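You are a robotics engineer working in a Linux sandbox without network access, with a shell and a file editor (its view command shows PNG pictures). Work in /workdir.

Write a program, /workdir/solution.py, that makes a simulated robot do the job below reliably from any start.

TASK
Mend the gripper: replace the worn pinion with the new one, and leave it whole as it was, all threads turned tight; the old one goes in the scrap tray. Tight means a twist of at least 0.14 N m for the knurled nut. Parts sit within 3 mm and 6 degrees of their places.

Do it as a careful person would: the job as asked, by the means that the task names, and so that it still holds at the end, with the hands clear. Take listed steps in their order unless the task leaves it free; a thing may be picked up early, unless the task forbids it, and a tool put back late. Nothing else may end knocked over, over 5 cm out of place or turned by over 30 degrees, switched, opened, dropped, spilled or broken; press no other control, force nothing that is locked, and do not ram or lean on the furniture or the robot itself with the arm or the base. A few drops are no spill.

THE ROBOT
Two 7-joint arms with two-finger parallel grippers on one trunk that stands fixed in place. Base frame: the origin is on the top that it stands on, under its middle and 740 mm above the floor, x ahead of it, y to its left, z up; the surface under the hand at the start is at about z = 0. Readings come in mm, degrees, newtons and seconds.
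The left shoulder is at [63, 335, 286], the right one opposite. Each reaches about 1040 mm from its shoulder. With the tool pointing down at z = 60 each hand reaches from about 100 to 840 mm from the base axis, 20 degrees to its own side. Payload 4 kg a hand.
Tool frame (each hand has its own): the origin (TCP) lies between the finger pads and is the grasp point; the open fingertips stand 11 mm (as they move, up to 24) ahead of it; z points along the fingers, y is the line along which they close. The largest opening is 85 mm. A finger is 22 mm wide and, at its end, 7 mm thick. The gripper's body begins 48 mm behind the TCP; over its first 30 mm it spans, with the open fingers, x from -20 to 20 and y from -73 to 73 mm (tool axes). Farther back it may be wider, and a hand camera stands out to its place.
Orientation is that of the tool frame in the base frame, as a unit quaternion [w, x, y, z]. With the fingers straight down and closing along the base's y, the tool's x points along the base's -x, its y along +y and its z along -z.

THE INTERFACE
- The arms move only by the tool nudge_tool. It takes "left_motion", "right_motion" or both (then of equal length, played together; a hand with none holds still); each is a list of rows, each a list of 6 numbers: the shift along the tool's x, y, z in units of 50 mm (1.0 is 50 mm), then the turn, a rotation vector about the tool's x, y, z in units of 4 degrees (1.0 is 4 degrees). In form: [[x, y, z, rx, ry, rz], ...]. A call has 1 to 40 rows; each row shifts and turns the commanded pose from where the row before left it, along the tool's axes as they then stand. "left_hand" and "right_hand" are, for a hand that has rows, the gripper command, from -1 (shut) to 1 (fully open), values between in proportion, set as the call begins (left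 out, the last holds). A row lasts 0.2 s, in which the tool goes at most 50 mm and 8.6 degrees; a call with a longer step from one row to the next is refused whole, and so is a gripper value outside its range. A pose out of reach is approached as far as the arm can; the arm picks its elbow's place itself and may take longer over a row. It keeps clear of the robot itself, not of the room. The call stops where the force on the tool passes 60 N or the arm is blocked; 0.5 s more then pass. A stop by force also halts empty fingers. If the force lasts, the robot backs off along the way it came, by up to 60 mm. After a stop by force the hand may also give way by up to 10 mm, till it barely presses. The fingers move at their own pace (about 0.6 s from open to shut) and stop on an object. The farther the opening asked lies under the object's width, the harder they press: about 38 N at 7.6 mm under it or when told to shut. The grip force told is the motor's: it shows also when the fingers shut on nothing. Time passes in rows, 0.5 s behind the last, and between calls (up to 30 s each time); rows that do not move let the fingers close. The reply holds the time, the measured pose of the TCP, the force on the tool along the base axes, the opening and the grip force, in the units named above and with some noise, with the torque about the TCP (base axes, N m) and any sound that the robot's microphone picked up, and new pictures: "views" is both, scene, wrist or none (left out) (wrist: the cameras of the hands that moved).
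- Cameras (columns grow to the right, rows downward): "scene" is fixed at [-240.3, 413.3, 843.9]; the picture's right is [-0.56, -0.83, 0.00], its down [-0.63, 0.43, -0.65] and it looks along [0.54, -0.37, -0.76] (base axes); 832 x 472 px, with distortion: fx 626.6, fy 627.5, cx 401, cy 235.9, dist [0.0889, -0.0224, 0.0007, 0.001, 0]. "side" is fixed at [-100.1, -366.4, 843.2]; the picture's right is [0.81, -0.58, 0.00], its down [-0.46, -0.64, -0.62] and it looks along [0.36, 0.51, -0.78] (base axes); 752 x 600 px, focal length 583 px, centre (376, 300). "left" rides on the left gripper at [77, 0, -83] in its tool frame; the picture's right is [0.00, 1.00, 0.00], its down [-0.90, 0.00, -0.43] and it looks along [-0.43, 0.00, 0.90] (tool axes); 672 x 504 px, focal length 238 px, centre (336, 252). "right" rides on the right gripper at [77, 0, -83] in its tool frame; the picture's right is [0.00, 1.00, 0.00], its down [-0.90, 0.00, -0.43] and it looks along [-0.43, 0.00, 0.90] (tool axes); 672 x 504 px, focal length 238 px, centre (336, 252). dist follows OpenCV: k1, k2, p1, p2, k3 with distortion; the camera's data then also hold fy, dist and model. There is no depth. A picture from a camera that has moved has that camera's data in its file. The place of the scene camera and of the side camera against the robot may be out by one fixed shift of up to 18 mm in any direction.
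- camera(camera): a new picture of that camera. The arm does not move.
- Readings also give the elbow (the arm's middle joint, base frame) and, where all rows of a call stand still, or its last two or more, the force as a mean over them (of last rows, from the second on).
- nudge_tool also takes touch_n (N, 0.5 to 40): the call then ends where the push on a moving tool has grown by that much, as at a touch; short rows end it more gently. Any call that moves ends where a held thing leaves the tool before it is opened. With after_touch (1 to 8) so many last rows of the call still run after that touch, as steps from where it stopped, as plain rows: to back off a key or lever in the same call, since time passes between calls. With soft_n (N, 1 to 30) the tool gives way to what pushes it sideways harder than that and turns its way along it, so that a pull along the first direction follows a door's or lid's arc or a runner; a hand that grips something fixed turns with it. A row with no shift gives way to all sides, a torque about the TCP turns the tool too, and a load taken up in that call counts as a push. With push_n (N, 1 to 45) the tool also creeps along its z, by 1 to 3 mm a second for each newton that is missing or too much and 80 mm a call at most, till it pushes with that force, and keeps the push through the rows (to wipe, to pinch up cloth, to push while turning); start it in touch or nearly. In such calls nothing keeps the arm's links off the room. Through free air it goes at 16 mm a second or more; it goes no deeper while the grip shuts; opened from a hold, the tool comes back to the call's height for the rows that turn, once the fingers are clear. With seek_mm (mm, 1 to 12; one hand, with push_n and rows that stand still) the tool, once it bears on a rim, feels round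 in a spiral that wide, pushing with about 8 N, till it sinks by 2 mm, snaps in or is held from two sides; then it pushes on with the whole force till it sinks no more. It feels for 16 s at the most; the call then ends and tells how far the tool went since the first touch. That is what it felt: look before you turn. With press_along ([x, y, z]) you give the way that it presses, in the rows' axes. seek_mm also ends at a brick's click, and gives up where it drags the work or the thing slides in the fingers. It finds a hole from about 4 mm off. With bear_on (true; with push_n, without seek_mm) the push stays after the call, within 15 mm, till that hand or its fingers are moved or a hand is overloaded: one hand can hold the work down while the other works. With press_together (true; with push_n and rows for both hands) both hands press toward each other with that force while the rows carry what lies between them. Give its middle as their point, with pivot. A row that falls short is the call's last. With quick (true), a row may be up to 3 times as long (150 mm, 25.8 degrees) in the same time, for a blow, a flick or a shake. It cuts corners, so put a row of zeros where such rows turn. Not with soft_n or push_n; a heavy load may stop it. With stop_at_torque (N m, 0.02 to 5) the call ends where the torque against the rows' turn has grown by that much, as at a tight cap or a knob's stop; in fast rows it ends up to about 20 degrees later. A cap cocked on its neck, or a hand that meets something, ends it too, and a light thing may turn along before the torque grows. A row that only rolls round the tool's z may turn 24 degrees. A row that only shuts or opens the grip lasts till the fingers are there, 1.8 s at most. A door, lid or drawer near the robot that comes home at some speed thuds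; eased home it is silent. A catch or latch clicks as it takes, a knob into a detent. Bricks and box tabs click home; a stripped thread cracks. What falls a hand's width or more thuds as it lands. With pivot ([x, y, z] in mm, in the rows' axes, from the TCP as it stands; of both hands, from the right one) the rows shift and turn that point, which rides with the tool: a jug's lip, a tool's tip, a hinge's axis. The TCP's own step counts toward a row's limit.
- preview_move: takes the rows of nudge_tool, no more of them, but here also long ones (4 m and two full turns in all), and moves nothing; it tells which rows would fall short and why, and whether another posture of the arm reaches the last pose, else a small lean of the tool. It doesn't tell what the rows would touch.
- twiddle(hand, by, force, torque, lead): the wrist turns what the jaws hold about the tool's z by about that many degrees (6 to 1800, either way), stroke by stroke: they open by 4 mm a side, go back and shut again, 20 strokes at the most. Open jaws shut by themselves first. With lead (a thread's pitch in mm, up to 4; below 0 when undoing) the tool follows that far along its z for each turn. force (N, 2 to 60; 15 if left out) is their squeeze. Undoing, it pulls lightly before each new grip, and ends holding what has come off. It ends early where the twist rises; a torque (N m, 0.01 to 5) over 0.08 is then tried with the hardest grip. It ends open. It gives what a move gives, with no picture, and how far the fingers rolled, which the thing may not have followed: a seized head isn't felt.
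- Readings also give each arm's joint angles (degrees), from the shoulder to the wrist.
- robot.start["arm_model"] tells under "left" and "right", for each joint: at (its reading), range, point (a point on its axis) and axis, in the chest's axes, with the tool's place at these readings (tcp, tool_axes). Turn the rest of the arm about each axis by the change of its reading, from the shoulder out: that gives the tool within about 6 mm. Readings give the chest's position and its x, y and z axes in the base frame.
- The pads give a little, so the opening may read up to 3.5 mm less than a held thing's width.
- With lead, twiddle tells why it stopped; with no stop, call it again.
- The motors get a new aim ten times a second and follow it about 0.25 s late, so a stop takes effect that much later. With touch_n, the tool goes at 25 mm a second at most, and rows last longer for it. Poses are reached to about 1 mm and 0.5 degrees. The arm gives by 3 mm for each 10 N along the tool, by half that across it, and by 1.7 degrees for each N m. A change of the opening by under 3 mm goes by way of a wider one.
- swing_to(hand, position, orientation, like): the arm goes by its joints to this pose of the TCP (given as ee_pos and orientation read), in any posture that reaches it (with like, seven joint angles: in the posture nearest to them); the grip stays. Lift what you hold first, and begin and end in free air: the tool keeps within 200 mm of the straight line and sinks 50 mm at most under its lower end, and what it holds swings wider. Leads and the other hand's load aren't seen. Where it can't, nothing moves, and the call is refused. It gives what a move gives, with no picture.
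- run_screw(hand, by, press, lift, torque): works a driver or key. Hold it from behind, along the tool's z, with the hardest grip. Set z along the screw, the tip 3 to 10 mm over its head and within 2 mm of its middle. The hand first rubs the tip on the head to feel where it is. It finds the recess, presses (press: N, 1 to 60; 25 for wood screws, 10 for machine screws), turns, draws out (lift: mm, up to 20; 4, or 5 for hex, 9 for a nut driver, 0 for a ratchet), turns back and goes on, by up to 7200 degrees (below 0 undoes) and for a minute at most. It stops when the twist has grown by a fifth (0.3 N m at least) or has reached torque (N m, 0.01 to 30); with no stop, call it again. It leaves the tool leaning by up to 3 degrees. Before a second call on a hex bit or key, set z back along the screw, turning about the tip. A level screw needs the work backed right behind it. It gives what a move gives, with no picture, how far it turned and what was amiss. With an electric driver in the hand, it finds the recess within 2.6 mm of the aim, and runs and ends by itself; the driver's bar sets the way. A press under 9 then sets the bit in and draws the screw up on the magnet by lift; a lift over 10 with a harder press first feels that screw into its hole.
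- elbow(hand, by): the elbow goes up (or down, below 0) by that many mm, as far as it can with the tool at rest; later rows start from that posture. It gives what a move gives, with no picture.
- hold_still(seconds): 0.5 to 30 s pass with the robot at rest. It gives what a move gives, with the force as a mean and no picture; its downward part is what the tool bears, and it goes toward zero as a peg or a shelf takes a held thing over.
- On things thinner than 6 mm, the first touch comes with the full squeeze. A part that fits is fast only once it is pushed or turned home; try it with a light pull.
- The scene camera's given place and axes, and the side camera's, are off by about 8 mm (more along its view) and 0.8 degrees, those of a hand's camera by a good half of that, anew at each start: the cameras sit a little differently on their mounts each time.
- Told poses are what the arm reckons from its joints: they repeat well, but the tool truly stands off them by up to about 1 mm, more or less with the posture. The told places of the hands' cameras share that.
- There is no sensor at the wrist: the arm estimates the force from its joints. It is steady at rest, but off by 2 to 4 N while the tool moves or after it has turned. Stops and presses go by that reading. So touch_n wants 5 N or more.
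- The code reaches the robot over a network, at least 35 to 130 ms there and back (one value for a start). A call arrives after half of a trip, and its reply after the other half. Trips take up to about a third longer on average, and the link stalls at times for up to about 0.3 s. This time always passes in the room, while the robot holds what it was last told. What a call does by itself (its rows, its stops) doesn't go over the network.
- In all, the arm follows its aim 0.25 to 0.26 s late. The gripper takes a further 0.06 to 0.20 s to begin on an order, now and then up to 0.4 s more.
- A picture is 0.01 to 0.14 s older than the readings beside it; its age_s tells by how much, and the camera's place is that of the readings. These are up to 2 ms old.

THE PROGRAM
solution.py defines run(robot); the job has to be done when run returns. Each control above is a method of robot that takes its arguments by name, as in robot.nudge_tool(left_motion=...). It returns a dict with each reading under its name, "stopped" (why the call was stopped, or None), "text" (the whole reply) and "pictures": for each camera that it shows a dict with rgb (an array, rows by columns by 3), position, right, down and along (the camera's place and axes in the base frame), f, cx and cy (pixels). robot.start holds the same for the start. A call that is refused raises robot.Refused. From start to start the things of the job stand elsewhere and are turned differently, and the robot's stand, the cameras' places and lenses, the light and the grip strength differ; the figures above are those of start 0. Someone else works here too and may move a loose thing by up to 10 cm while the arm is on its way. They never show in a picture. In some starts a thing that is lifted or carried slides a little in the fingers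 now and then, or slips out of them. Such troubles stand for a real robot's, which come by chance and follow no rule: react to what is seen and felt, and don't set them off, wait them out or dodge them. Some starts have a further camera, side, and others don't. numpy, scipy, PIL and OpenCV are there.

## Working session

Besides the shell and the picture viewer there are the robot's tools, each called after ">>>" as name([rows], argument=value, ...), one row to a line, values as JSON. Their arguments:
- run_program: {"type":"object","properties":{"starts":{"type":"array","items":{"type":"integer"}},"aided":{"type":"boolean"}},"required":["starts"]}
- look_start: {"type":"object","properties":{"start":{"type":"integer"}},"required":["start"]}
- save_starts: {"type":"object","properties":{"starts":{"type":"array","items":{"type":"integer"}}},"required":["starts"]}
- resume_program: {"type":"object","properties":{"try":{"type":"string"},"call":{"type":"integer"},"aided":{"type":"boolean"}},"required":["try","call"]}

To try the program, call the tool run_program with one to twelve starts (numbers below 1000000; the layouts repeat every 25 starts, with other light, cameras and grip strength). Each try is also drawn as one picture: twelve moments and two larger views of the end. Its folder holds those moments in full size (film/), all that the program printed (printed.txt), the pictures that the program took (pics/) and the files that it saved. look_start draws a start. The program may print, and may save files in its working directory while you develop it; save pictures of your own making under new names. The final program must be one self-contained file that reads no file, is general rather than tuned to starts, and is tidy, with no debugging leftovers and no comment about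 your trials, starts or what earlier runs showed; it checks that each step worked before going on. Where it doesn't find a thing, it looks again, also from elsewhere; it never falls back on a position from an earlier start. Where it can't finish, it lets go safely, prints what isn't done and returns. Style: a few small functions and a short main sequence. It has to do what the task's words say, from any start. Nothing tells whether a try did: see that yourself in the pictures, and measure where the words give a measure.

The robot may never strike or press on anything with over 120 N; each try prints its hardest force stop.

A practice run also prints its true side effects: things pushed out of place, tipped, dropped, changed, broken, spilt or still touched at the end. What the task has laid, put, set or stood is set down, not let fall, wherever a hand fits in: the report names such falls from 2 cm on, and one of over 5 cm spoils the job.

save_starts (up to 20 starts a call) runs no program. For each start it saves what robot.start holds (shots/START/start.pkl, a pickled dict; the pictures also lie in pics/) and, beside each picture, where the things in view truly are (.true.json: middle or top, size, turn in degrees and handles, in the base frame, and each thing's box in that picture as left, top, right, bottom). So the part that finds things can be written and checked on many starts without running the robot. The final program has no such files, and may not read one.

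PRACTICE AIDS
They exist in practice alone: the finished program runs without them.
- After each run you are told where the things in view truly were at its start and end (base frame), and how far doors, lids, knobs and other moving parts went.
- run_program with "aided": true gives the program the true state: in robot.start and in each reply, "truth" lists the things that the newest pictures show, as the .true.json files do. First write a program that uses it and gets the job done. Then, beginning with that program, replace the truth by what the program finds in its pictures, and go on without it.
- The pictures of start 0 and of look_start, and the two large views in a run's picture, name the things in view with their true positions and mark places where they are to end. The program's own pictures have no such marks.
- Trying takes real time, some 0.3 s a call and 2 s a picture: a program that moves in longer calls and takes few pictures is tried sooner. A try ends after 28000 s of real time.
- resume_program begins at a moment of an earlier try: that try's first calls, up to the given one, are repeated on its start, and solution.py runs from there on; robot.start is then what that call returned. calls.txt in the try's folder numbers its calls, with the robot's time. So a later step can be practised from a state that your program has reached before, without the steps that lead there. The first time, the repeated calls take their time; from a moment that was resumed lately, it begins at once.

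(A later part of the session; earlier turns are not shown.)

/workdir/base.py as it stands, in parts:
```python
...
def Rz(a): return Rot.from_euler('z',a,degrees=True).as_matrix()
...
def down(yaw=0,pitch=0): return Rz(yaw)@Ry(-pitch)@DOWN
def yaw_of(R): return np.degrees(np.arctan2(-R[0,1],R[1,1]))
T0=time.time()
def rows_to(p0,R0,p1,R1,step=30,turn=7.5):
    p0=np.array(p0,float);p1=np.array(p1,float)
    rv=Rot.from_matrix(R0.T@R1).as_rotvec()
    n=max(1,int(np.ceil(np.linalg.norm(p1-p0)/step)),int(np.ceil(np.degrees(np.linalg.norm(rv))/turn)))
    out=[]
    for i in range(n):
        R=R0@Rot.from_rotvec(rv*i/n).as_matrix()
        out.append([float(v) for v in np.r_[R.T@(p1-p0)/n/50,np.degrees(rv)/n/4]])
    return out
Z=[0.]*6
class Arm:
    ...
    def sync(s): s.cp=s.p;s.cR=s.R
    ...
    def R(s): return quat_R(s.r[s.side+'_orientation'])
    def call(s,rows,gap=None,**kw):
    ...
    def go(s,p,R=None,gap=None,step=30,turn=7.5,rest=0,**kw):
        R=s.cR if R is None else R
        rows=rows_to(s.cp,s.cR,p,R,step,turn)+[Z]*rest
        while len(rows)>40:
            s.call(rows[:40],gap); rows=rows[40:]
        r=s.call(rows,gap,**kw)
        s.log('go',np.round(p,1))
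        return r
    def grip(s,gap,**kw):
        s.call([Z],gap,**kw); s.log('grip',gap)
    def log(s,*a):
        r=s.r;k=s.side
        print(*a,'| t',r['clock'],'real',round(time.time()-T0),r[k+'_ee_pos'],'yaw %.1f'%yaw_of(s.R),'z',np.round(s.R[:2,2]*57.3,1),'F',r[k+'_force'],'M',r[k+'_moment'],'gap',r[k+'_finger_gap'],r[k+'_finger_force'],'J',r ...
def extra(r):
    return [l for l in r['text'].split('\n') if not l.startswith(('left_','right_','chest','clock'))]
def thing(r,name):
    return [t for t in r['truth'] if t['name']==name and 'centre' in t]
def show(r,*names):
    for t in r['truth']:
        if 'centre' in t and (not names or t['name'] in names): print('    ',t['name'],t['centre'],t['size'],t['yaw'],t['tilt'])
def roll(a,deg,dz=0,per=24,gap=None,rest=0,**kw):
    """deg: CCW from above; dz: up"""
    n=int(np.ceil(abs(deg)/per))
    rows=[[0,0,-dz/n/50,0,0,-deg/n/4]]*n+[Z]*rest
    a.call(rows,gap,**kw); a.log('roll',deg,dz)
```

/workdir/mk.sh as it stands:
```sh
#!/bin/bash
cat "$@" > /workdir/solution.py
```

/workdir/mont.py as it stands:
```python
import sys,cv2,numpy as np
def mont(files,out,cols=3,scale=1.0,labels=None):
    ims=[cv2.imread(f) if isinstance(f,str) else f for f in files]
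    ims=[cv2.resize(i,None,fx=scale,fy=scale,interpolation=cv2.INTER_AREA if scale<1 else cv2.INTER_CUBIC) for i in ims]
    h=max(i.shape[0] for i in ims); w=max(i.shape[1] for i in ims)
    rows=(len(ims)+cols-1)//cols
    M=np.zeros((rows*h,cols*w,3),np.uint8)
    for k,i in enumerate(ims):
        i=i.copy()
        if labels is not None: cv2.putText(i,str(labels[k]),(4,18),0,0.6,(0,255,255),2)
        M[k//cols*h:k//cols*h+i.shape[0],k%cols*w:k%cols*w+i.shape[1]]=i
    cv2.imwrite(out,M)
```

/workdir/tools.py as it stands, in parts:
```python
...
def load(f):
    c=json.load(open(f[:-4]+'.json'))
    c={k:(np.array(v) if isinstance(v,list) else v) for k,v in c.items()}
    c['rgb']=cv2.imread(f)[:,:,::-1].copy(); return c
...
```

View /workdir/v/b.png

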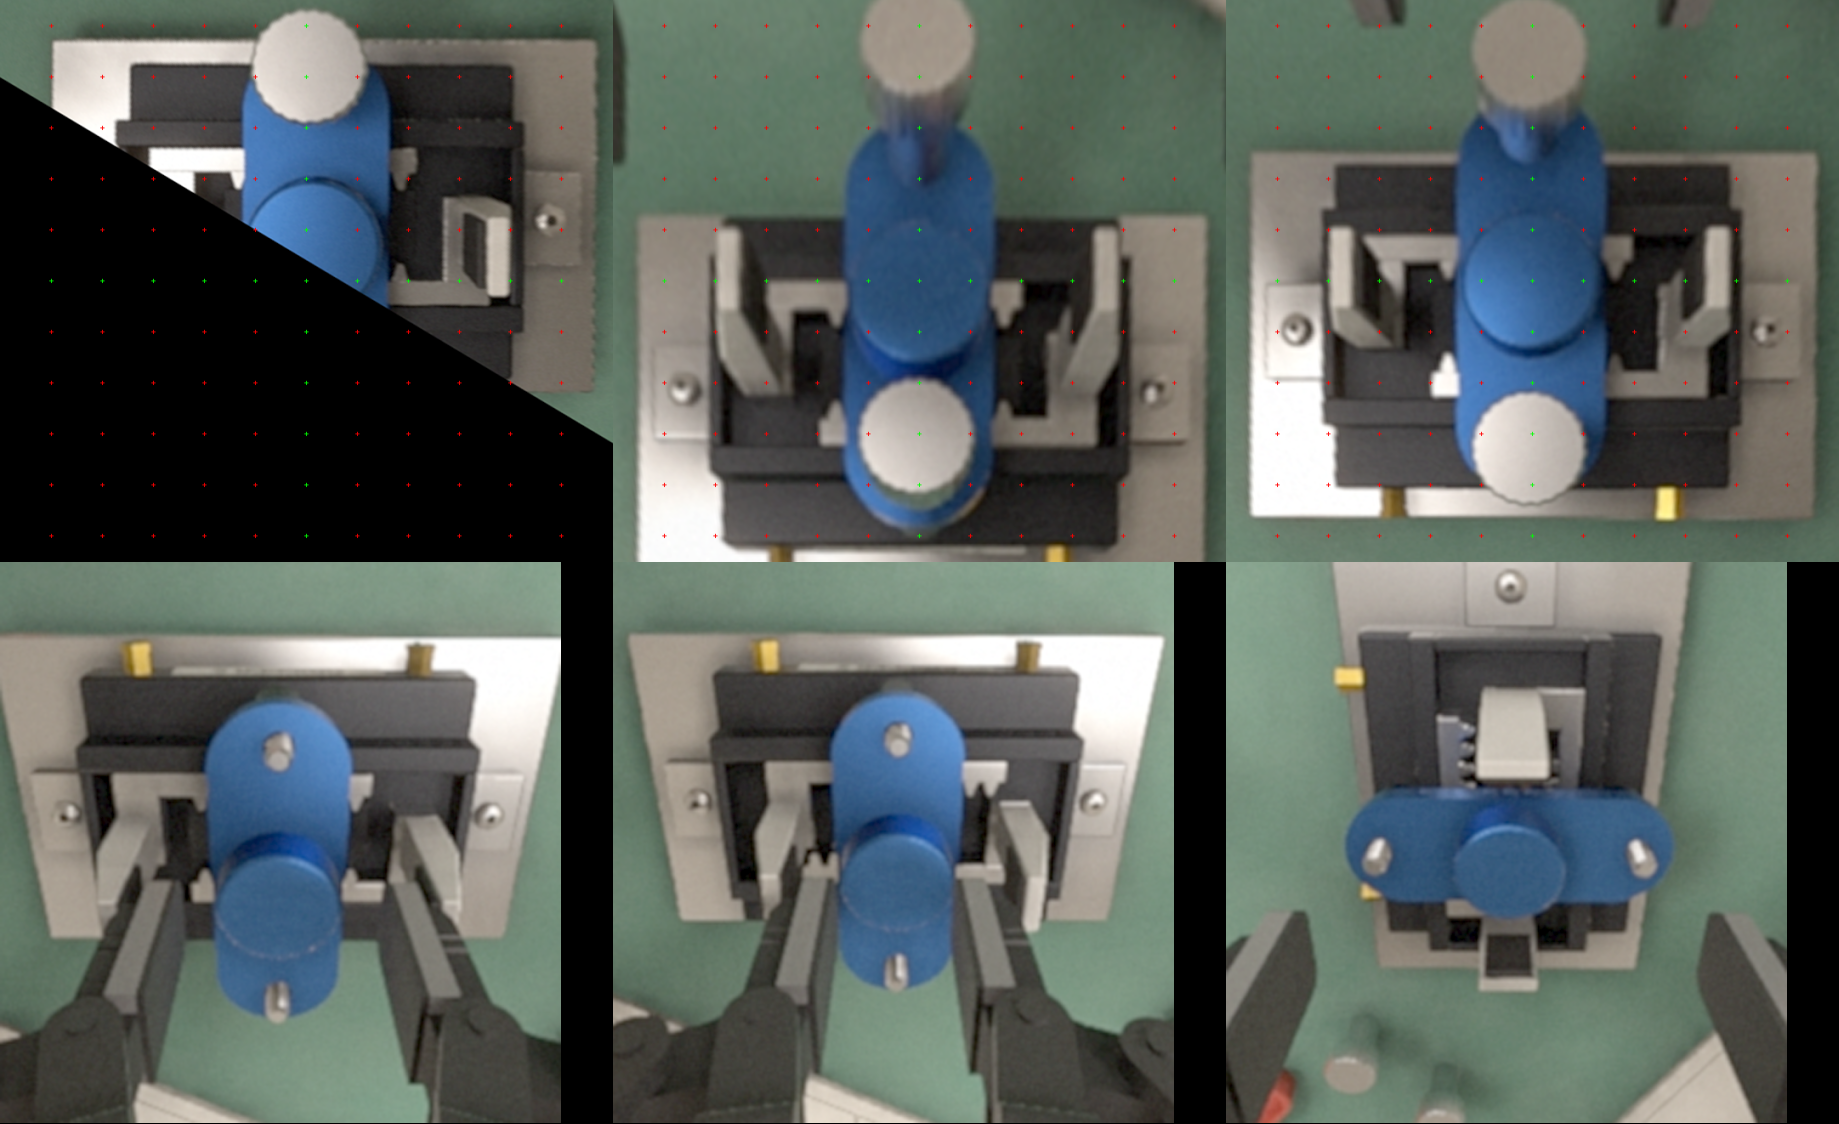

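```bash
cd /workdir; grep -n '215.8' runs/006_start0/calls.txt; python3 - <<'E'
import re
s=open('base.py').read()
s=s.replace('''        R=R0@Rot.from_rotvec(rv*i/n).as_matrix()
        out.append([float(v) for v in np.r_[R.T@(p1-p0)/n/50,np.degrees(rv)/n/4]])''','''        R=R0@Rot.from_rotvec(rv*i/n).as_matrix()
        d=np.round((p1-p0)*(i+1)/n,1)-np.round((p1-p0)*i/n,1)
        out.append([float(v) for v in np.r_[R.T@d/50,np.degrees(rv)/n/4]])''')
s=s.replace('''print(*a,'| t',r['clock'],'real',round(time.time()-T0),r[k+'_ee_pos'],'yaw %.1f'%yaw_of(s.R),'z',np.round(s.R[:2,2]*57.3,1),'F',r[k+'_force'],'M',r[k+'_moment'],'gap',r[k+'_finger_gap'],r[k+'_finger_force'],'J',r[k+'_joint angles'],r['stopped'],extra(r))''',
'''print(*a,'|',r['clock'],round(time.time()-T0),r[k+'_ee_pos'],'y%.1f'%yaw_of(s.R),np.round(s.R[:2,2]*57.3,1),'F',r[k+'_force'],'g',r[k+'_finger_gap'],r[k+'_finger_force'],*extra(r))''')
s=s.replace("startswith(('left_','right_','chest','clock'))","startswith(('left','right','chest','clock'))")
open('base.py','w').write(s)
E
cat > e5.py <<'E'
def put(a,xy,z,gap,R,*n):
    a.go([*a.cp[:2],130])
    a.go([*xy,130],R,views='wrist')
    a.go([*xy,z+8])
    a.go([*xy,z-6],step=2,touch_n=5)
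    a.grip(gap)
    a.go([*xy,100],views='wrist'); show(a.r,*n)
def run(robot):
    a=Arm(robot,'right')
    H=np.array([216,82,0.])
    u=Rz(41)@[1,0,0]
    print(robot.preview_move(right_motion=[[0.0013,0,0,0,0,0]]*10)['text'][-600:])
    a.go(H+[0,0,130],down(6),gap=40)
    for k in range(3): a.call([Z]); a.log('rest')
    for d in (0.3,0.3,0.3,-0.5,-0.5):
        a.go(a.cp+[d,0,0])
    a.go(H+[0,0,100],rest=3)
    a.go(H+[0,0,83],step=5,touch_n=8,views='wrist')
    a.grip(24)
    a.go(H+[0,0,110],step=4,views='wrist'); show(a.r,'bearing bridge','finger rack')
    put(a,(330,-120),30,42,down(0),'bearing bridge')
    a.go([*a.cp[:2],150])
    a.go(H+[0,0,150],down(41),gap=85,views='wrist'); show(a.r)
    a.go(H+[0,0,105],down(41),views='wrist')
    a.go(H+[0,0,105]+70*u,down(41),views='wrist')
    a.go(H+[0,0,105],down(6),gap=30,views='wrist')
    a.go(H+[0,0,72],step=5,touch_n=8,views='wrist')
    a.grip(17)
    a.go(H+[0,0,100],step=4,views='wrist'); show(a.r,'worn pinion','ball bearing','bearing')
    put(a,(200,-60),24,32,down(0))
    a.go([*a.cp[:2],130])
    a.go(H+[0,0,130],down(41),gap=85)
    a.go(H+[0,0,105],down(41),views='wrist')
    a.go(H+[0,0,105]+70*u,down(41),views='wrist')
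    a.go(H+[0,0,105],down(6),gap=24,views='wrist')
    a.go(H+[0,0,62],step=5,touch_n=8,views='wrist')
    a.grip(11)
    a.go(H+[0,0,100],step=4,views='wrist'); show(a.r,'worn pinion','finger rack')
    put(a,(200,-170),40,30,down(0),'worn pinion')
    a.go([*a.cp[:2],130])
    a.go(H+[0,0,130],down(41),gap=85)
    a.go(H+[0,0,105],down(41),views='wrist')
    a.go(H+[0,0,105]+70*u,down(41),views='wrist')
    a.go(H+[0,0,105],down(-49),views='wrist')
E
./mk.sh base.py e5.py
```

```text
91:91 215.8 s nudge_tool
```

>>> resume_program(try="006_start0", call=91, aided=true)

```text
start 0: the program ran to its end; ended at 290 s after 53 calls; force stops 0; side effects: none; picture: runs/007_start0/film.png
truly, at the start (base frame, mm): gripper housing middle [216.0, 82.0, 34.0], turned -49.0 degrees; finger rack middle [217.0, 71.0, 52.0], turned -49.0 degrees; finger rack middle [214.0, 94.0, 52.0], turned 131.0 degrees; pinion middle [31.0, 81.0, 11.0], turned 100.0 degrees; bearing bridge middle [216.0, 82.0, 61.0], turned -49.0 degrees; knurled nut middle [188.0, 58.0, 73.0], turned -49.0 degrees; knurled nut middle [244.0, 107.0, 73.0], turned -49.0 degrees; worn pinion middle [216.0, 82.0, 37.0], turned -49.0 degrees; scrap tray top [200.0, -170.0, 4.0], turned 90.0 degrees; leaflet middle [466.0, 99.0, 133.0], turned -80.0 degrees; scrap tray middle [200.0, -170.0, 8.0], turned -90.0 degrees; spares dish middle [200.0, 320.0, 8.0], turned -90.0 degrees
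truly, at the end (base frame, mm): gripper housing middle [216.0, 82.0, 34.0], turned -49.0 degrees; finger rack middle [218.0, 70.0, 52.0], turned -49.0 degrees; finger rack middle [215.0, 94.0, 52.0], turned 131.0 degrees; pinion middle [31.0, 81.0, 11.0], turned 100.0 degrees; ball bearing middle [200.0, -60.0, 4.0], turned -54.0 degrees; bearing bridge middle [329.0, -120.0, 9.0], turned -58.0 degrees; knurled nut middle [250.0, -60.0, 15.0], turned 42.0 degrees; knurled nut middle [300.0, -61.0, 15.0], turned 45.0 degrees; worn pinion middle [202.0, -168.0, 15.0], turned -63.0 degrees; scrap tray top [200.0, -170.0, 4.0], turned 90.0 degrees; leaflet middle [466.0, 99.0, 133.0], turned -80.0 degrees; spares dish middle [200.0, 320.0, 8.0], turned -90.0 degrees; scrap tray middle [200.0, -170.0, 8.0], turned -90.0 degrees
 42.0 0
     knurled nut [300.0, -61.0, 15.0] [22.0, 22.0, 30.0] 45.0 0
     worn pinion [216.0, 82.0, 37.0] [28.0, 28.0, 22.0] -49.0 0
     scrap tray [200.0, -170.0, 8.0] [130.0, 100.0, 16.0] -90.0 0
     leaflet [466.0, 99.0, 133.0] [420.0, 193.0, 265.0] -80.0 0
     spares dish [200.0, 320.0, 8.0] [130.0, 100.0, 16.0] -90.0 0
go [200. -60. 130.] | 260.4 415 [199.4, -60.8, 129.8] y0.1 [-0.   0.2] F [-0.1, -0.5, -1.1] g 32.0 0.2
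go [216.  82. 130.] | 262.2 417 [216.7, 82.3, 129.9] y40.9 [ 0.1 -0.2] F [-0.7, -2.0, -0.6] g 85.2 0.0
go [216.  82. 105.] | 263.0 418 [215.8, 81.3, 104.5] y40.9 [ 0.1 -0.2] F [0.1, -1.6, -0.3] g 85.2 0.0
go [268.8 127.9 105. ] | 264.3 420 [268.9, 127.3, 104.6] y40.9 [-0.1 -0.3] F [-1.0, -0.9, -0.7] g 85.2 0.0
go [216.  82. 105.] | 265.9 422 [216.4, 80.8, 104.8] y5.8 [0.2 0.1] F [-0.6, 0.2, -1.7] g 24.8 0.1
go [216.  82.  62.] | 268.4 425 [215.9, 81.4, 62.1] y6.0 [0. 0.] F [-0.1, -1.4, 1.6] g 24.8 0.0
grip 11 | 269.4 427 [216.0, 81.6, 62.3] y6.0 [0.1 0. ] F [0.1, -1.0, 1.7] g 15.6 18.9
go [216.  82. 100.] | 272.0 431 [216.4, 81.2, 100.5] y6.0 [0.1 0. ] F [-0.1, -1.2, -0.2] g 15.6 18.8
     finger rack [218.0, 70.0, 52.0] [72.0, 29.0, 52.0] -49.0 0
     finger rack [215.0, 94.0, 52.0] [72.0, 29.0, 52.0] 131.0 0
     worn pinion [217.0, 81.0, 75.0] [28.0, 28.0, 22.0] -49.0 0
go [216.  82. 130.] | 272.9 432 [216.2, 81.2, 130.8] y6.0 [0.1 0.1] F [-0.1, -1.3, 0.5] g 15.6 17.7
go [ 200 -170  130] | 275.3 436 [199.7, -170.7, 130.3] y-0.0 [-0.1  0. ] F [0.3, 1.0, 0.7] g 15.6 18.2
go [ 200 -170   48] | 277.2 440 [200.5, -169.8, 72.1] y0.1 [-0.2 -0. ] F [0.1, 0.8, 0.3] g 15.6 18.7
go [ 200 -170   34] | 279.2 442 [202.2, -168.2, 61.3] y0.1 [-0.5 -0.3] F [0.3, 0.0, -0.9] g 15.6 18.4
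grip 30 | 280.2 443 [202.3, -168.2, 61.3] y0.0 [-0.5 -0.3] F [0.2, 0.1, -0.4] g 29.9 0.0
go [ 200 -170  100] | 281.5 445 [202.6, -167.9, 127.7] y0.1 [-0.3 -0.3] F [1.5, -1.9, 0.4] g 29.9 0.0
     worn pinion [202.0, -168.0, 15.0] [28.0, 28.0, 22.0] -63.0 0
go [ 200. -170.  130.] | 282.5 446 [202.8, -167.2, 157.4] y0.0 [-0.5 -0.3] F [1.0, -1.4, 0.3] g 29.9 0.1
go [216.  82. 130.] | 284.9 448 [218.8, 84.9, 155.2] y40.9 [-0.8 -0.7] F [-1.1, -3.1, -0.6] g 85.2 0.1
go [216.  82. 105.] | 285.8 450 [218.8, 83.9, 130.0] y40.9 [-0.5 -0.4] F [-0.2, -3.2, 0.8] g 85.2 0.1
go [268.8 127.9 105. ] | 287.0 451 [271.8, 130.0, 128.6] y40.7 [-0.7 -0.5] F [0.3, -2.8, 0.0] g 85.2 0.0
go [216.  82. 105.] | 290.4 455 [219.3, 84.0, 130.5] y-49.3 [-0.6 -0.1] F [1.9, 0.4, 0.7] g 85.2 0.1
```

```bash
cd /workdir; grep -v -e 'housing' -e 'leaflet' -e 'dish' -e 'tray' -e 'knurled' runs/007_start0/printed.txt | head -75 | cut -c1-200; python3 -c "
from mont import *
import glob
f=sorted(glob.glob('runs/007_start0/pics/*right.png'))
print([x[-13:-10] for x in f])
g=lambda x:(255*(cv2.resize(cv2.imread(x)[130:370,216:456],None,fx=1.6,fy=1.6,interpolation=cv2.INTER_CUBIC)/255.)**.7).astype(np.uint8)
mont([g(x) for x in f[1:]],'v/b.png',5,1,[x[-13:-10] for x in f[1:]])
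"
```

```text
every row is in reach
go [216.  82. 130.] | 217.7 355 [216.2, 81.7, 129.3] y6.0 [-0.1 -0. ] F [0.9, 0.1, -0.3] g 40.5 0.1
rest | 218.6 355 [216.4, 81.2, 129.5] y5.8 [-0.1  0.1] F [0.7, 0.0, -0.3] g 40.5 0.1
rest | 219.4 356 [216.4, 81.2, 129.5] y5.8 [-0.1  0.1] F [0.6, 0.0, -0.3] g 40.5 0.1
rest | 220.2 357 [216.4, 81.2, 129.5] y5.8 [-0.1  0.1] F [0.6, 0.0, -0.2] g 40.5 0.1
go [216.3  82.  130. ] | 221.0 358 [216.4, 81.2, 129.5] y5.8 [-0.1  0.1] F [0.6, 0.0, -0.3] g 40.5 0.0
go [216.6  82.  130. ] | 221.8 359 [216.4, 81.2, 129.5] y5.8 [-0.1  0.1] F [0.6, -0.1, -0.3] g 40.5 0.1
go [216.9  82.  130. ] | 222.7 361 [217.1, 82.2, 129.6] y5.8 [-0.1  0.1] F [0.9, -0.3, -0.6] g 40.5 0.0
go [216.4  82.  130. ] | 223.5 362 [217.1, 82.2, 129.6] y5.8 [-0.1  0.1] F [0.9, -0.3, -0.5] g 40.5 0.1
go [215.9  82.  130. ] | 224.3 362 [216.3, 81.3, 129.6] y5.8 [-0.1  0.1] F [0.5, -0.3, -0.7] g 40.5 0.0
go [216.  82. 100.] | 225.9 364 [215.9, 82.0, 99.4] y5.8 [-0.1  0.1] F [1.0, 0.4, -0.3] g 40.5 0.2
go [216.  82.  83.] | 227.3 366 [215.6, 81.3, 82.7] y5.8 [-0.1 -0. ] F [-0.3, 0.0, -0.6] g 40.5 0.0
grip 24 | 228.6 368 [216.0, 81.6, 82.7] y5.8 [-0.1 -0. ] F [-0.4, 0.0, -0.6] g 29.6 21.8
go [216.  82. 110.] | 230.6 372 [216.2, 82.2, 109.9] y5.8 [-0.1 -0. ] F [-0.4, 0.4, -1.0] g 29.6 22.1
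     finger rack [218.0, 70.0, 52.0] [72.0, 29.0, 52.0] -49.0 0
     finger rack [215.0, 94.0, 52.0] [72.0, 29.0, 52.0] 131.0 0
     bearing bridge [216.0, 82.0, 88.0] [34.0, 94.0, 18.0] -49.0 0
go [216.  82. 130.] | 231.5 373 [216.4, 81.9, 130.5] y5.8 [-0.1 -0. ] F [0.0, 0.3, -0.4] g 29.6 21.8
go [ 330 -120  130] | 233.7 377 [329.8, -120.5, 129.5] y-0.1 [-0.3 -0.1] F [0.5, 0.5, -0.6] g 29.6 22.3
go [ 330 -120   38] | 235.1 380 [329.0, -119.9, 37.6] y0.0 [-0.2 -0.2] F [-0.2, -1.0, -0.1] g 29.2 21.0
go [ 330 -120   24] | 236.7 382 [329.2, -120.0, 33.0] y-0.1 [-0.2 -0.3] F [-0.2, 0.2, 0.4] g 29.2 20.7 stopped in row 5 (right hand): the force on the tool changed by as much as was asked; the command
grip 42 | 237.8 383 [329.4, -120.2, 32.9] y-0.1 [-0.2 -0.3] F [0.3, 0.5, 0.4] g 42.0 0.0
go [ 330 -120  100] | 239.0 385 [330.5, -121.1, 99.6] y-0.1 [-0.1 -0.2] F [0.3, 0.5, -1.0] g 42.0 0.1
     bearing bridge [329.0, -120.0, 9.0] [34.0, 94.0, 18.0] -58.0 0
go [ 330. -120.  150.] | 240.0 386 [329.8, -120.6, 149.8] y-0.1 [-0.1 -0.2] F [-0.4, 1.1, -0.6] g 42.0 0.1
go [216.  82. 150.] | 242.2 389 [216.0, 81.7, 150.6] y40.9 [-0.1 -0.1] F [0.1, -0.4, -1.8] g 85.2 0.1
     finger rack [218.0, 70.0, 52.0] [72.0, 29.0, 52.0] -49.0 0
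     finger rack [215.0, 94.0, 52.0] [72.0, 29.0, 52.0] 131.0 0
     pinion [31.0, 81.0, 11.0] [28.0, 28.0, 22.0] 100.0 0
     ball bearing [216.0, 82.0, 52.0] [22.0, 21.0, 8.0] -49.0 0
     bearing bridge [329.0, -120.0, 9.0] [34.0, 94.0, 18.0] -58.0 0
     worn pinion [216.0, 82.0, 37.0] [28.0, 28.0, 22.0] -49.0 0
go [216.  82. 105.] | 243.3 391 [216.2, 80.7, 105.9] y40.9 [-0.1 -0. ] F [-0.7, -0.1, -0.4] g 85.2 0.1
go [268.8 127.9 105. ] | 244.7 394 [269.5, 127.6, 106.2] y40.9 [-0.   0.1] F [-0.8, -0.5, 0.2] g 85.2 0.1
go [216.  82. 105.] | 246.4 396 [216.6, 80.4, 105.9] y5.8 [0.3 0.2] F [-0.6, 1.0, 0.3] g 30.4 0.0
go [216.  82.  72.] | 248.4 399 [216.6, 81.4, 72.8] y6.1 [0.1 0.1] F [0.4, -0.1, -0.6] g 30.4 0.1
grip 17 | 249.5 400 [216.5, 81.5, 72.8] y6.0 [0.2 0.2] F [1.4, 1.6, -0.5] g 21.9 18.8
go [216.  82. 100.] | 251.5 404 [216.8, 81.2, 100.6] y6.0 [0.1 0.1] F [0.6, 0.4, -1.9] g 21.9 19.0
     ball bearing [216.0, 81.0, 80.0] [22.0, 21.0, 8.0] -48.0 1
     worn pinion [216.0, 82.0, 37.0] [28.0, 28.0, 22.0] -49.0 0
go [216.  82. 130.] | 252.3 405 [217.0, 80.9, 130.7] y6.0 [0.1 0.1] F [1.0, 0.1, -1.0] g 21.9 19.4
go [200 -60 130] | 254.1 408 [199.9, -61.1, 130.6] y0.1 [0.1 0.2] F [1.7, 0.0, -1.6] g 21.9 19.3
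go [200 -60  32] | 255.5 410 [200.3, -60.4, 31.7] y0.1 [-0.   0.1] F [0.5, 0.2, -0.3] g 21.9 18.6
go [200 -60  18] | 257.3 412 [200.4, -59.9, 24.6] y0.1 [-0.   0.1] F [-0.5, -0.4, 0.9] g 21.9 18.5 stopped in row 6 (right hand): the force on the tool changed by as much as was asked; the commanded p
grip 32 | 258.3 413 [200.4, -59.9, 24.6] y0.1 [-0.1  0.1] F [0.0, -0.5, 0.4] g 32.0 0.1
go [200 -60 100] | 259.5 414 [199.7, -60.3, 100.6] y0.1 [0.1 0.2] F [-0.6, -0.1, -1.4] g 32.0 0.1
     finger rack [218.0, 70.0, 52.0] [72.0, 29.0, 52.0] -49.0 0
     finger rack [215.0, 94.0, 52.0] [72.0, 29.0, 52.0] 131.0 0
     pinion [31.0, 81.0, 11.0] [28.0, 28.0, 22.0] 100.0 0
     ball bearing [200.0, -60.0, 4.0] [22.0, 21.0, 8.0] -54.0 0
     bearing bridge [329.0, -120.0, 9.0] [34.0, 94.0, 18.0] -58.0 0
     worn pinion [216.0, 82.0, 37.0] [28.0, 28.0, 22.0] -49.0 0
go [200. -60. 130.] | 260.4 415 [199.4, -60.8, 129.8] y0.1 [-0.   0.2] F [-0.1, -0.5, -1.1] g 32.0 0.2
go [216.  82. 130.] | 262.2 417 [216.7, 82.3, 129.9] y40.9 [ 0.1 -0.2] F [-0.7, -2.0, -0.6] g 85.2 0.0
go [216.  82. 105.] | 263.0 418 [215.8, 81.3, 104.5] y40.9 [ 0.1 -0.2] F [0.1, -1.6, -0.3] g 85.2 0.0
go [268.8 127.9 105. ] | 264.3 420 [268.9, 127.3, 104.6] y40.9 [-0.1 -0.3] F [-1.0, -0.9, -0.7] g 85.2 0.0
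go [216.  82. 105.] | 265.9 422 [216.4, 80.8, 104.8] y5.8 [0.2 0.1] F [-0.6, 0.2, -1.7] g 24.8 0.1
go [216.  82.  62.] | 268.4 425 [215.9, 81.4, 62.1] y6.0 [0. 0.] F [-0.1, -1.4, 1.6] g 24.8 0.0
grip 11 | 269.4 427 [216.0, 81.6, 62.3] y6.0 [0.1 0. ] F [0.1, -1.0, 1.7] g 15.6 18.9
go [216.  82. 100.] | 272.0 431 [216.4, 81.2, 100.5] y6.0 [0.1 0. ] F [-0.1, -1.2, -0.2] g 15.6 18.8
     finger rack [218.0, 70.0, 52.0] [72.0, 29.0, 52.0] -49.0 0
     finger rack [215.0, 94.0, 52.0] [72.0, 29.0, 52.0] 131.0 0
     worn pinion [217.0, 81.0, 75.0] [28.0, 28.0, 22.0] -49.0 0
go [216.  82. 130.] | 272.9 432 [216.2, 81.2, 130.8] y6.0 [0.1 0.1] F [-0.1, -1.3, 0.5] g 15.6 17.7
go [ 200 -170  130] | 275.3 436 [199.7, -170.7, 130.3] y-0.0 [-0.1  0. ] F [0.3, 1.0, 0.7] g 15.6 18.2
go [ 200 -170   48] | 277.2 440 [200.5, -169.8, 72.1] y0.1 [-0.2 -0. ] F [0.1, 0.8, 0.3] g 15.6 18.7
go [ 200 -170   34] | 279.2 442 [202.2, -168.2, 61.3] y0.1 [-0.5 -0.3] F [0.3, 0.0, -0.9] g 15.6 18.4
grip 30 | 280.2 443 [202.3, -168.2, 61.3] y0.0 [-0.5 -0.3] F [0.2, 0.1, -0.4] g 29.9 0.0
go [ 200 -170  100] | 281.5 445 [202.6, -167.9, 127.7] y0.1 [-0.3 -0.3] F [1.5, -1.9, 0.4] g 29.9 0.0
     worn pinion [202.0, -168.0, 15.0] [28.0, 28.0, 22.0] -63.0 0
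go [ 200. -170.  130.] | 282.5 446 [202.8, -167.2, 157.4] y0.0 [-0.5 -0.3] F [1.0, -1.4, 0.3] g 29.9 0.1
go [216.  82. 130.] | 284.9 448 [218.8, 84.9, 155.2] y40.9 [-0.8 -0.7] F [-1.1, -3.1, -0.6] g 85.2 0.1
go [216.  82. 105.] | 285.8 450 [218.8, 83.9, 130.0] y40.9 [-0.5 -0.4] F [-0.2, -3.2, 0.8] g 85.2 0.1
go [268.8 127.9 105. ] | 287.0 451 [271.8, 130.0, 128.6] y40.7 [-0.7 -0.5] F [0.3, -2.8, 0.0] g 85.2 0.0
go [216.  82. 105.] | 290.4 455 [219.3, 84.0, 130.5] y-49.3 [-0.6 -0.1] F [1.9, 0.4, 0.7] g 85.2 0.1
['132', '134', '136', '141', '143', '144', '145', '146', '148', '150', '152', '156', '160', '161', '162', '163', '165', '167', '172', '175', '176', '177']
```

View /workdir/v/b.png

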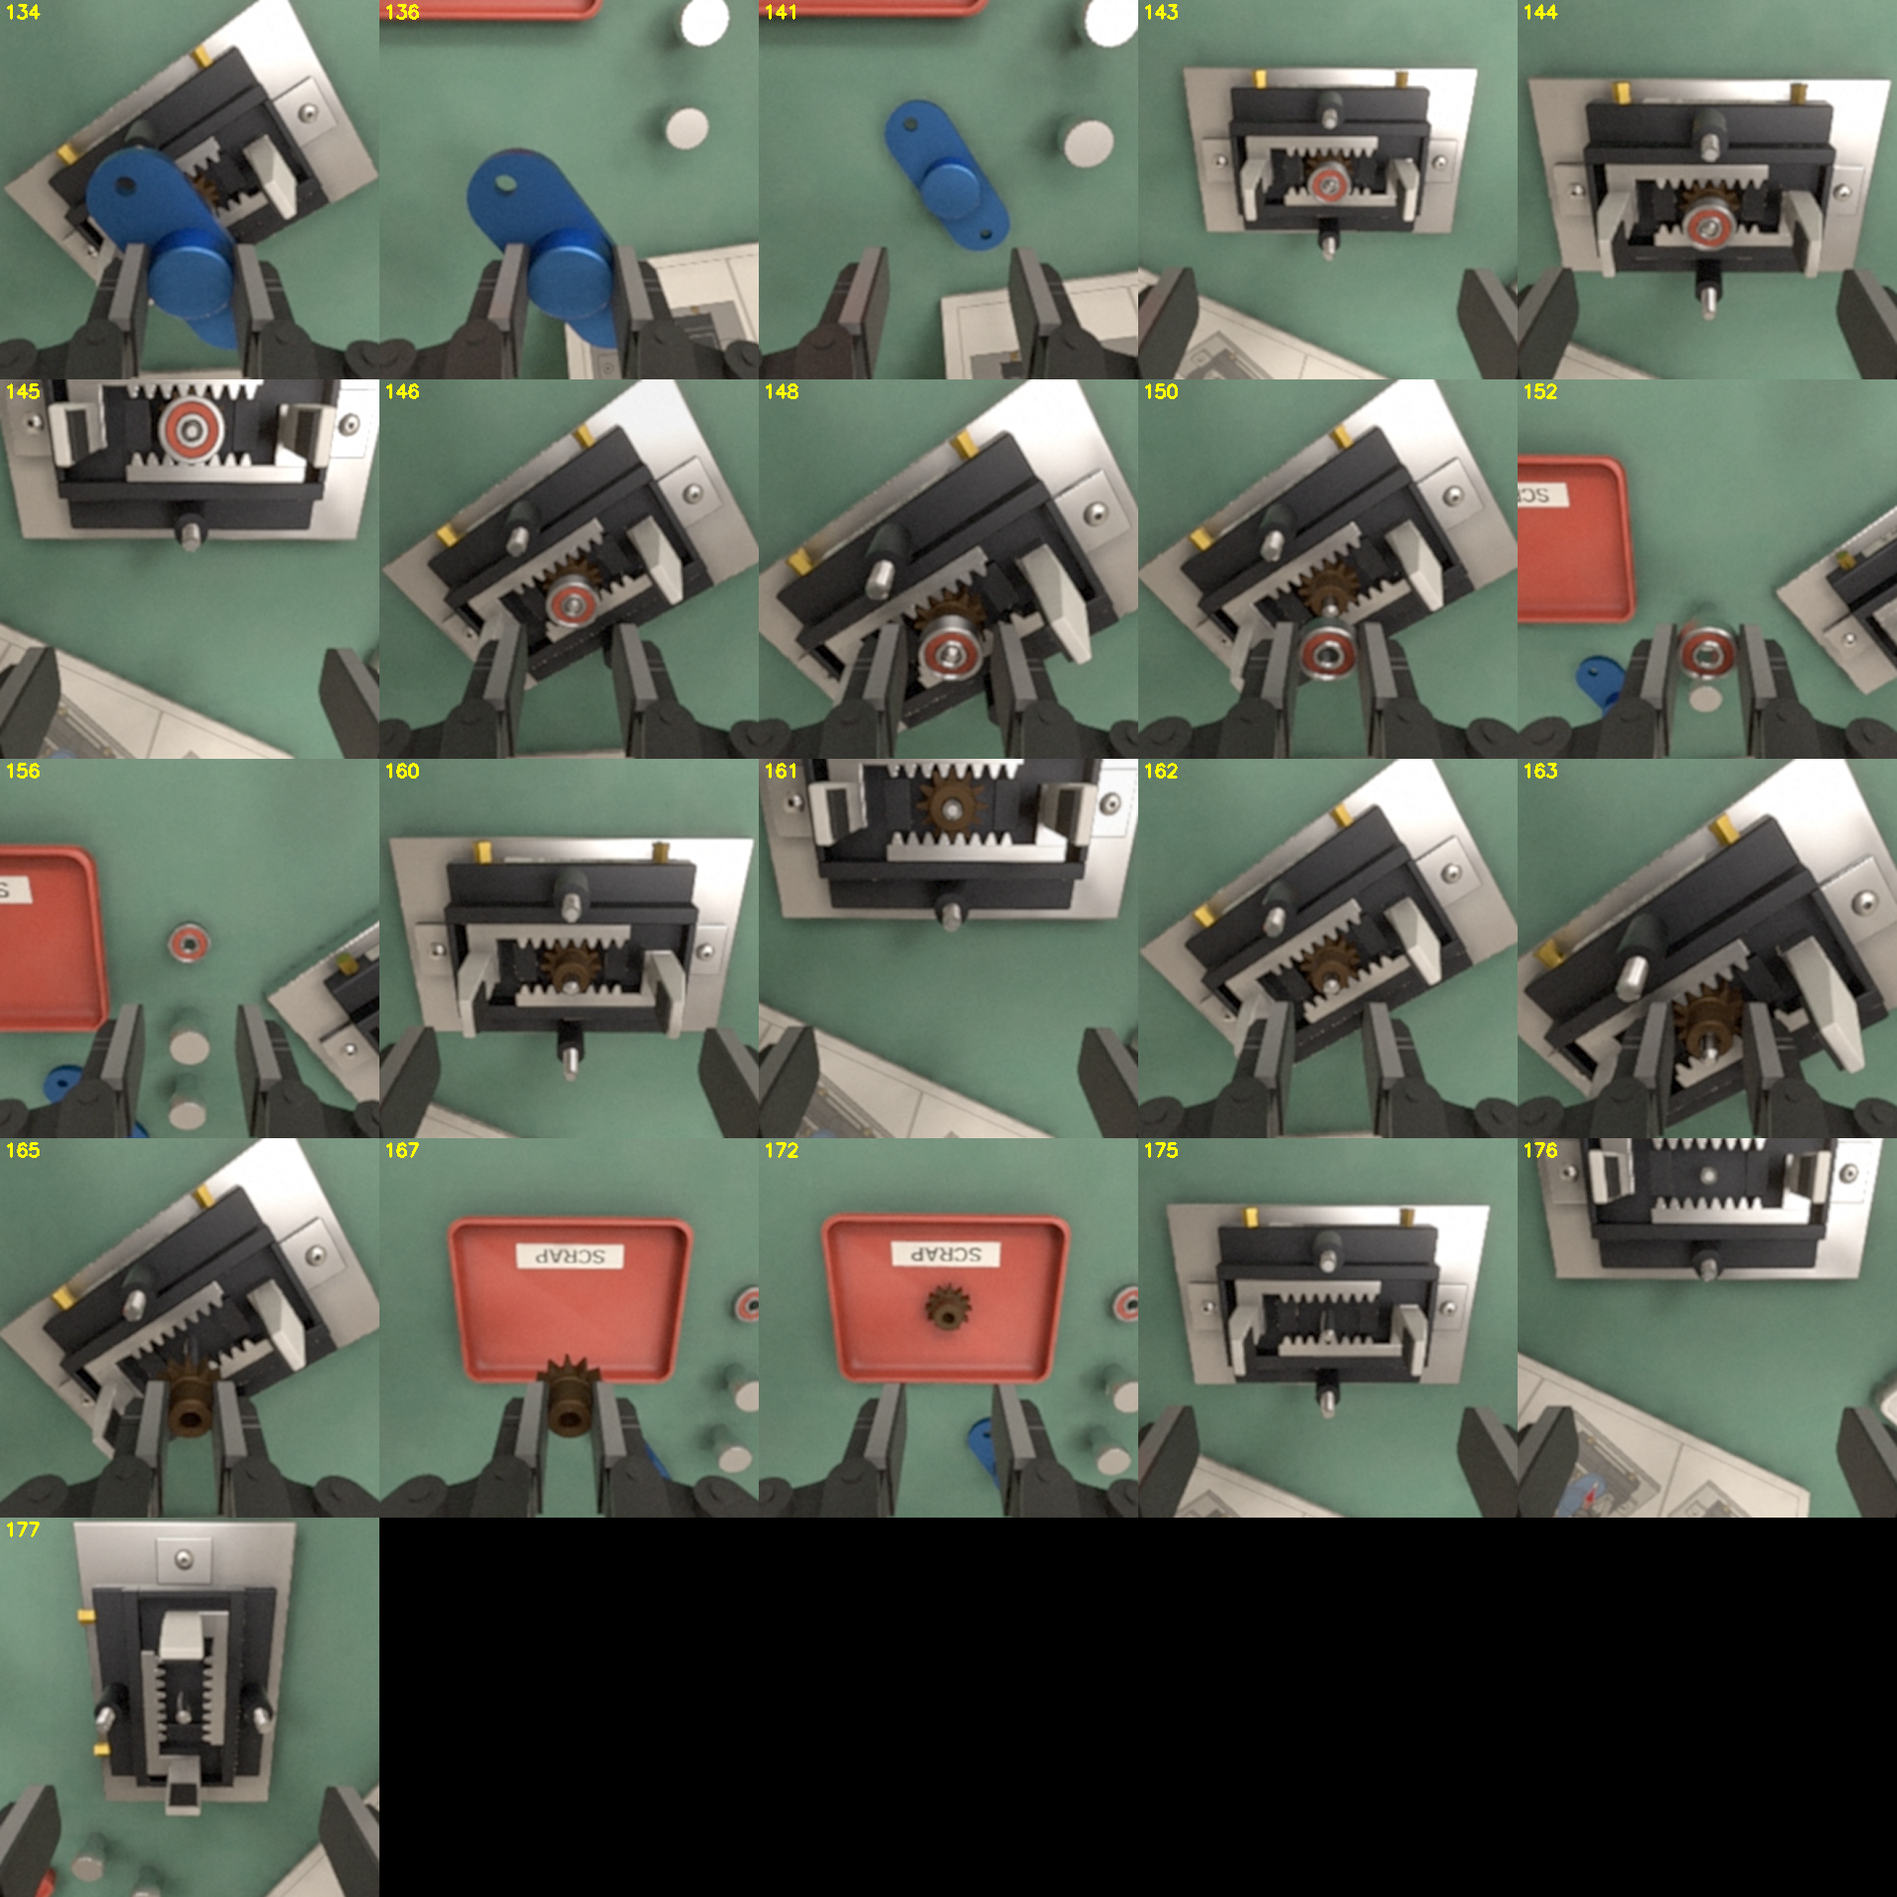

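```bash
cd /workdir; cat > e6.py <<'E'
def put(a,xy,z,gap,R,*n):
    a.go([*a.cp[:2],125])
    a.go([*xy,125],R)
    a.go([*xy,z+6])
    a.go([*xy,z-6],step=2,touch_n=5)
    a.grip(gap)
    a.go([*xy,125],views='wrist'); show(a.r,*n)
    return a.r
def pick(a,xy,z,gap,g2,R):
    a.go([*xy,125],R,gap=gap)
    a.go([*xy,z+15],views='wrist')
    a.go([*xy,z],step=5,touch_n=8)
    a.grip(g2)
    a.go([*xy,z+25],step=5)
    a.go([*xy,125],views='wrist')
def insert(a,xy,z0,z1,R,gap,*n):
    a.go([*xy,125],R)
    a.go([*xy,z0],views='wrist',rest=1); show(a.r,*n)
    a.go([*xy,z1],step=2,touch_n=6,views='wrist'); show(a.r,*n)
    if gap:
        a.grip(gap)
        a.go([*xy,125],views='wrist'); show(a.r,*n)
def run(robot):
    a=Arm(robot,'right')
    H=np.array([216.2,82.3])
    u=(Rz(41)@[1,0,0])[:2]
    W=down(-84)
    pick(a,H,83,40,24,W)
    put(a,(330,-120),33,42,down(-84),'bearing bridge')
    pick(a,H,72,30,17,W)
    put(a,(200,-50),24,32,down(-84),'ball bearing')
    pick(a,H,62,24,11,W)
    r=put(a,(230,-130),40,26,down(-84),'worn pinion')
    a.go([120,130,150],down(-90),views='wrist')
    for nm,p,y in (('mast',[-30,0,200],0),('platform',[30,0,100],180),('cam',[60,0,100],0),('cam2',[100,47,96],25),('pin',[31,81,36],-90),('pin2',[65,60,36],-90),('pin3',[65,60,36],-140)):
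        print(nm,robot.preview_move(right_motion=rows_to(a.cp,a.cR,[*p[:2],150],down(y),40,8)+rows_to([*p[:2],150],down(y),p,down(y),20))['text'][:400])
    P=thing(a.r,'pinion')[0]; print(P)
    y=P['yaw']-35
    while y>-75: y-=30
    a.go([31,81,125],down(y))
    pick(a,P['centre'][:2],36,30,11,down(y)); show(a.r,'pinion')
    insert(a,H,98,58,W,24,'pinion','finger rack')
    pick(a,(200,-50),24.5,32,17,W)
    insert(a,H,88,68,W,30,'ball bearing')
    pick(a,(330,-120),31,42,24,W)
    insert(a,H,103,79,W,40,'bearing bridge')
    N=H+37*u
    pick(a,(300,-61),38,36,17,down(-60))
    a.go([*N,125],down(-60))
    roll(a,100)
    insert(a,N,112,98,down(40),0,'knurled nut')
    for k in range(5):
        a.sync()
        if k: a.grip(17)
        else: a.go(a.cp-[0,0,1.5])
        roll(a,-288,-1.2); print(a.r['right_moment'])
        if k<2:
            a.go(a.cp+[0,0,3],rest=1); a.go(a.cp-[0,0,3],views='wrist'); show(a.r,'knurled nut')
        a.grip(30)
        roll(a,288)
    show(robot.camera(camera='right'),'knurled nut')
    for k in range(3):
        a.r=robot.twiddle(hand='right',by=900,lead=1.0,torque=0.2); a.sync(); a.log('tw'); print(a.r['right_moment'])
        show(robot.camera(camera='right'),'knurled nut')
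        if a.r['stopped']: break
E
./mk.sh base.py e6.py; python3 -c "
import pickle
for s in range(25):
    st=pickle.load(open(f'shots/{s}/start.pkl','rb'))
    print(s,[(c,p['f'],p['rgb'].shape[:2],'dist' in p) for c,p in st['pictures'].items() if c in('left','right')], (st['pictures']['right']['position']-st['right_ee_pos']).round(1))
" | head -12
```

```text
0 [('right', 237.8, (504, 672), False), ('left', 237.8, (504, 672), False)] [-76.4   0.1  82.6]
1 [('right', 237.8, (504, 672), False), ('left', 237.8, (504, 672), False)] [-77.    0.2  82.7]
2 [('right', 237.8, (504, 672), False), ('left', 237.8, (504, 672), False)] [-76.7   0.2  82.5]
3 [('right', 237.8, (504, 672), False), ('left', 237.8, (504, 672), False)] [-76.9  -0.6  82.6]
4 [('right', 237.8, (504, 672), False), ('left', 237.8, (504, 672), False)] [-77.5   0.6  82.2]
5 [('right', 237.8, (504, 672), False), ('left', 237.8, (504, 672), False)] [-76.8  -0.8  82.5]
6 [('right', 237.8, (504, 672), False), ('left', 237.8, (504, 672), False)] [-77.1   0.1  82.7]
7 [('right', 237.8, (504, 672), False), ('left', 237.8, (504, 672), False)] [-76.7  -0.1  82.5]
8 [('right', 237.8, (504, 672), False), ('left', 237.8, (504, 672), False)] [-76.8  -0.3  82.4]
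9 [('right', 237.8, (504, 672), False), ('left', 237.8, (504, 672), False)] [-76.8   0.1  82.4]
10 [('right', 237.8, (504, 672), False), ('left', 237.8, (504, 672), False)] [-77.   -0.1  82.6]
11 [('right', 237.8, (504, 672), False), ('left', 237.8, (504, 672), False)] [-77.   -0.1  82.3]
```

>>> resume_program(try="006_start0", call=91, aided=true)

```text
start 0: the program ran to its end; ended at 458 s after 116 calls; force stops 0; side effects: none; picture: runs/008_start0/film.png
truly, at the start (base frame, mm): gripper housing middle [216.0, 82.0, 34.0], turned -49.0 degrees; finger rack middle [217.0, 71.0, 52.0], turned -49.0 degrees; finger rack middle [214.0, 94.0, 52.0], turned 131.0 degrees; pinion middle [31.0, 81.0, 11.0], turned 100.0 degrees; bearing bridge middle [216.0, 82.0, 61.0], turned -49.0 degrees; knurled nut middle [188.0, 58.0, 73.0], turned -49.0 degrees; knurled nut middle [244.0, 107.0, 73.0], turned -49.0 degrees; worn pinion middle [216.0, 82.0, 37.0], turned -49.0 degrees; scrap tray top [200.0, -170.0, 4.0], turned 90.0 degrees; leaflet middle [466.0, 99.0, 133.0], turned -80.0 degrees; scrap tray middle [200.0, -170.0, 8.0], turned -90.0 degrees; spares dish middle [200.0, 320.0, 8.0], turned -90.0 degrees
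truly, at the end (base frame, mm): gripper housing middle [216.0, 82.0, 34.0], turned -49.0 degrees; finger rack middle [218.0, 70.0, 52.0], turned -49.0 degrees; finger rack middle [215.0, 94.0, 52.0], turned 131.0 degrees; pinion middle [216.0, 82.0, 37.0], turned 101.0 degrees; ball bearing middle [184.0, -94.0, 10.0], turned 152.0 degrees; bearing bridge middle [217.0, 82.0, 61.0], turned -49.0 degrees; knurled nut middle [250.0, -60.0, 15.0], turned 42.0 degrees; knurled nut middle [244.0, 107.0, 73.0], turned 117.0 degrees; worn pinion middle [230.0, -130.0, 15.0], turned -49.0 degrees; scrap tray top [200.0, -170.0, 4.0], turned 90.0 degrees; leaflet middle [466.0, 99.0, 133.0], turned -80.0 degrees; spares dish middle [200.0, 320.0, 8.0], turned -90.0 degrees; scrap tray middle [200.0, -170.0, 8.0], turned -90.0 degrees
243.0, 106.4, 99.1] y112.0 [-0.   0.2] F [2.0, 5.4, 0.1] g 29.9 0.1
roll 288 0 | 354.2 186 [243.0, 106.0, 99.0] y40.2 [-0.   0.1] F [-0.5, 0.0, -0.1] g 29.9 0.1
grip 17 | 355.4 188 [243.4, 105.9, 98.7] y40.1 [0. 0.] F [-1.8, -2.4, 0.6] g 21.6 14.6
roll -288 -1.2 | 359.9 197 [244.4, 105.5, 98.0] y111.8 [0.2 0. ] F [3.6, 2.7, 0.0] g 21.6 14.6
[-0.45, 0.25, -0.06]
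go [243.  106.  100.8] | 360.9 200 [244.4, 105.5, 98.0] y111.8 [ 0.3 -0.1] F [5.0, 4.6, -6.1] g 21.6 15.2
go [243.  106.   97.8] | 361.7 202 [244.4, 105.5, 98.0] y111.8 [ 0.3 -0.1] F [4.0, 2.9, 0.2] g 21.6 14.8
     knurled nut [250.0, -60.0, 15.0] [22.0, 22.0, 30.0] 42.0 0
     knurled nut [244.0, 107.0, 77.0] [22.0, 22.0, 30.0] -71.0 0
grip 30 | 363.1 204 [243.6, 106.1, 98.0] y112.2 [-0.   0.2] F [1.1, 4.7, 0.4] g 30.4 0.0
roll 288 0 | 367.5 207 [243.9, 105.9, 98.5] y40.0 [-0.1  0.3] F [-0.8, -0.1, -0.2] g 30.4 0.1
grip 17 | 368.8 209 [243.6, 105.9, 97.9] y39.9 [-0.1  0.2] F [-1.2, 1.0, 0.2] g 21.6 13.8
roll -288 -1.2 | 373.2 219 [244.7, 106.2, 97.1] y111.8 [ 0.3 -0. ] F [3.8, 4.2, 0.6] g 21.2 13.8
[-0.73, 0.33, 0.1]
grip 30 | 374.4 220 [243.2, 106.5, 97.1] y112.0 [0.2 0. ] F [1.4, 5.6, 0.9] g 29.9 0.1
roll 288 0 | 378.9 223 [243.6, 106.7, 96.8] y40.2 [0.  0.3] F [-1.0, -0.1, -0.9] g 29.9 0.0
grip 17 | 379.9 225 [243.9, 106.3, 96.7] y40.0 [-0.1  0.2] F [0.0, -0.8, -0.5] g 21.6 14.7
roll -288 -1.2 | 384.4 234 [244.2, 106.4, 95.7] y111.8 [0.1 0.1] F [3.6, 3.7, 0.7] g 21.6 14.7
[-0.93, 0.09, 0.08]
grip 30 | 385.6 235 [243.1, 106.8, 95.5] y112.2 [0.1 0.1] F [0.5, 5.7, 1.5] g 30.4 0.1
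roll 288 0 | 390.0 239 [244.1, 106.0, 95.6] y40.4 [-0.3  0. ] F [-0.5, 0.3, -0.7] g 30.4 0.0
grip 17 | 391.0 240 [243.8, 106.0, 95.5] y40.2 [ 0.1 -0.3] F [-0.7, 0.0, -0.3] g 21.6 14.5
roll -288 -1.2 | 395.3 249 [244.4, 106.1, 94.6] y111.7 [0.2 0. ] F [3.6, 3.3, 0.3] g 21.6 13.9
[-0.81, 0.1, 0.16]
grip 30 | 396.5 250 [243.4, 106.6, 94.7] y112.0 [0.2 0. ] F [1.1, 5.4, 0.2] g 30.4 0.1
roll 288 0 | 400.9 255 [243.7, 105.9, 94.2] y40.0 [-0.2  0.3] F [-1.0, -0.1, -0.2] g 30.4 0.1
     knurled nut [250.0, -60.0, 15.0] [22.0, 22.0, 30.0] 42.0 0
     knurled nut [244.0, 107.0, 75.0] [22.0, 22.0, 30.0] 152.0 0
tw | 457.5 367 [243.8, 106.7, 92.8] y-108.2 [ 0.3 -0.2] F [1.5, 4.4, 0.5] g 31.6 0.0 fingers rolled: 734.0 strokes: 6 stopped: the twist at the wrist rose to the torque asked for
[-0.7, 0.16, 0.16]
     knurled nut [250.0, -60.0, 15.0] [22.0, 22.0, 30.0] 42.0 0
     knurled nut [244.0, 107.0, 73.0] [22.0, 22.0, 30.0] 117.0 0
```

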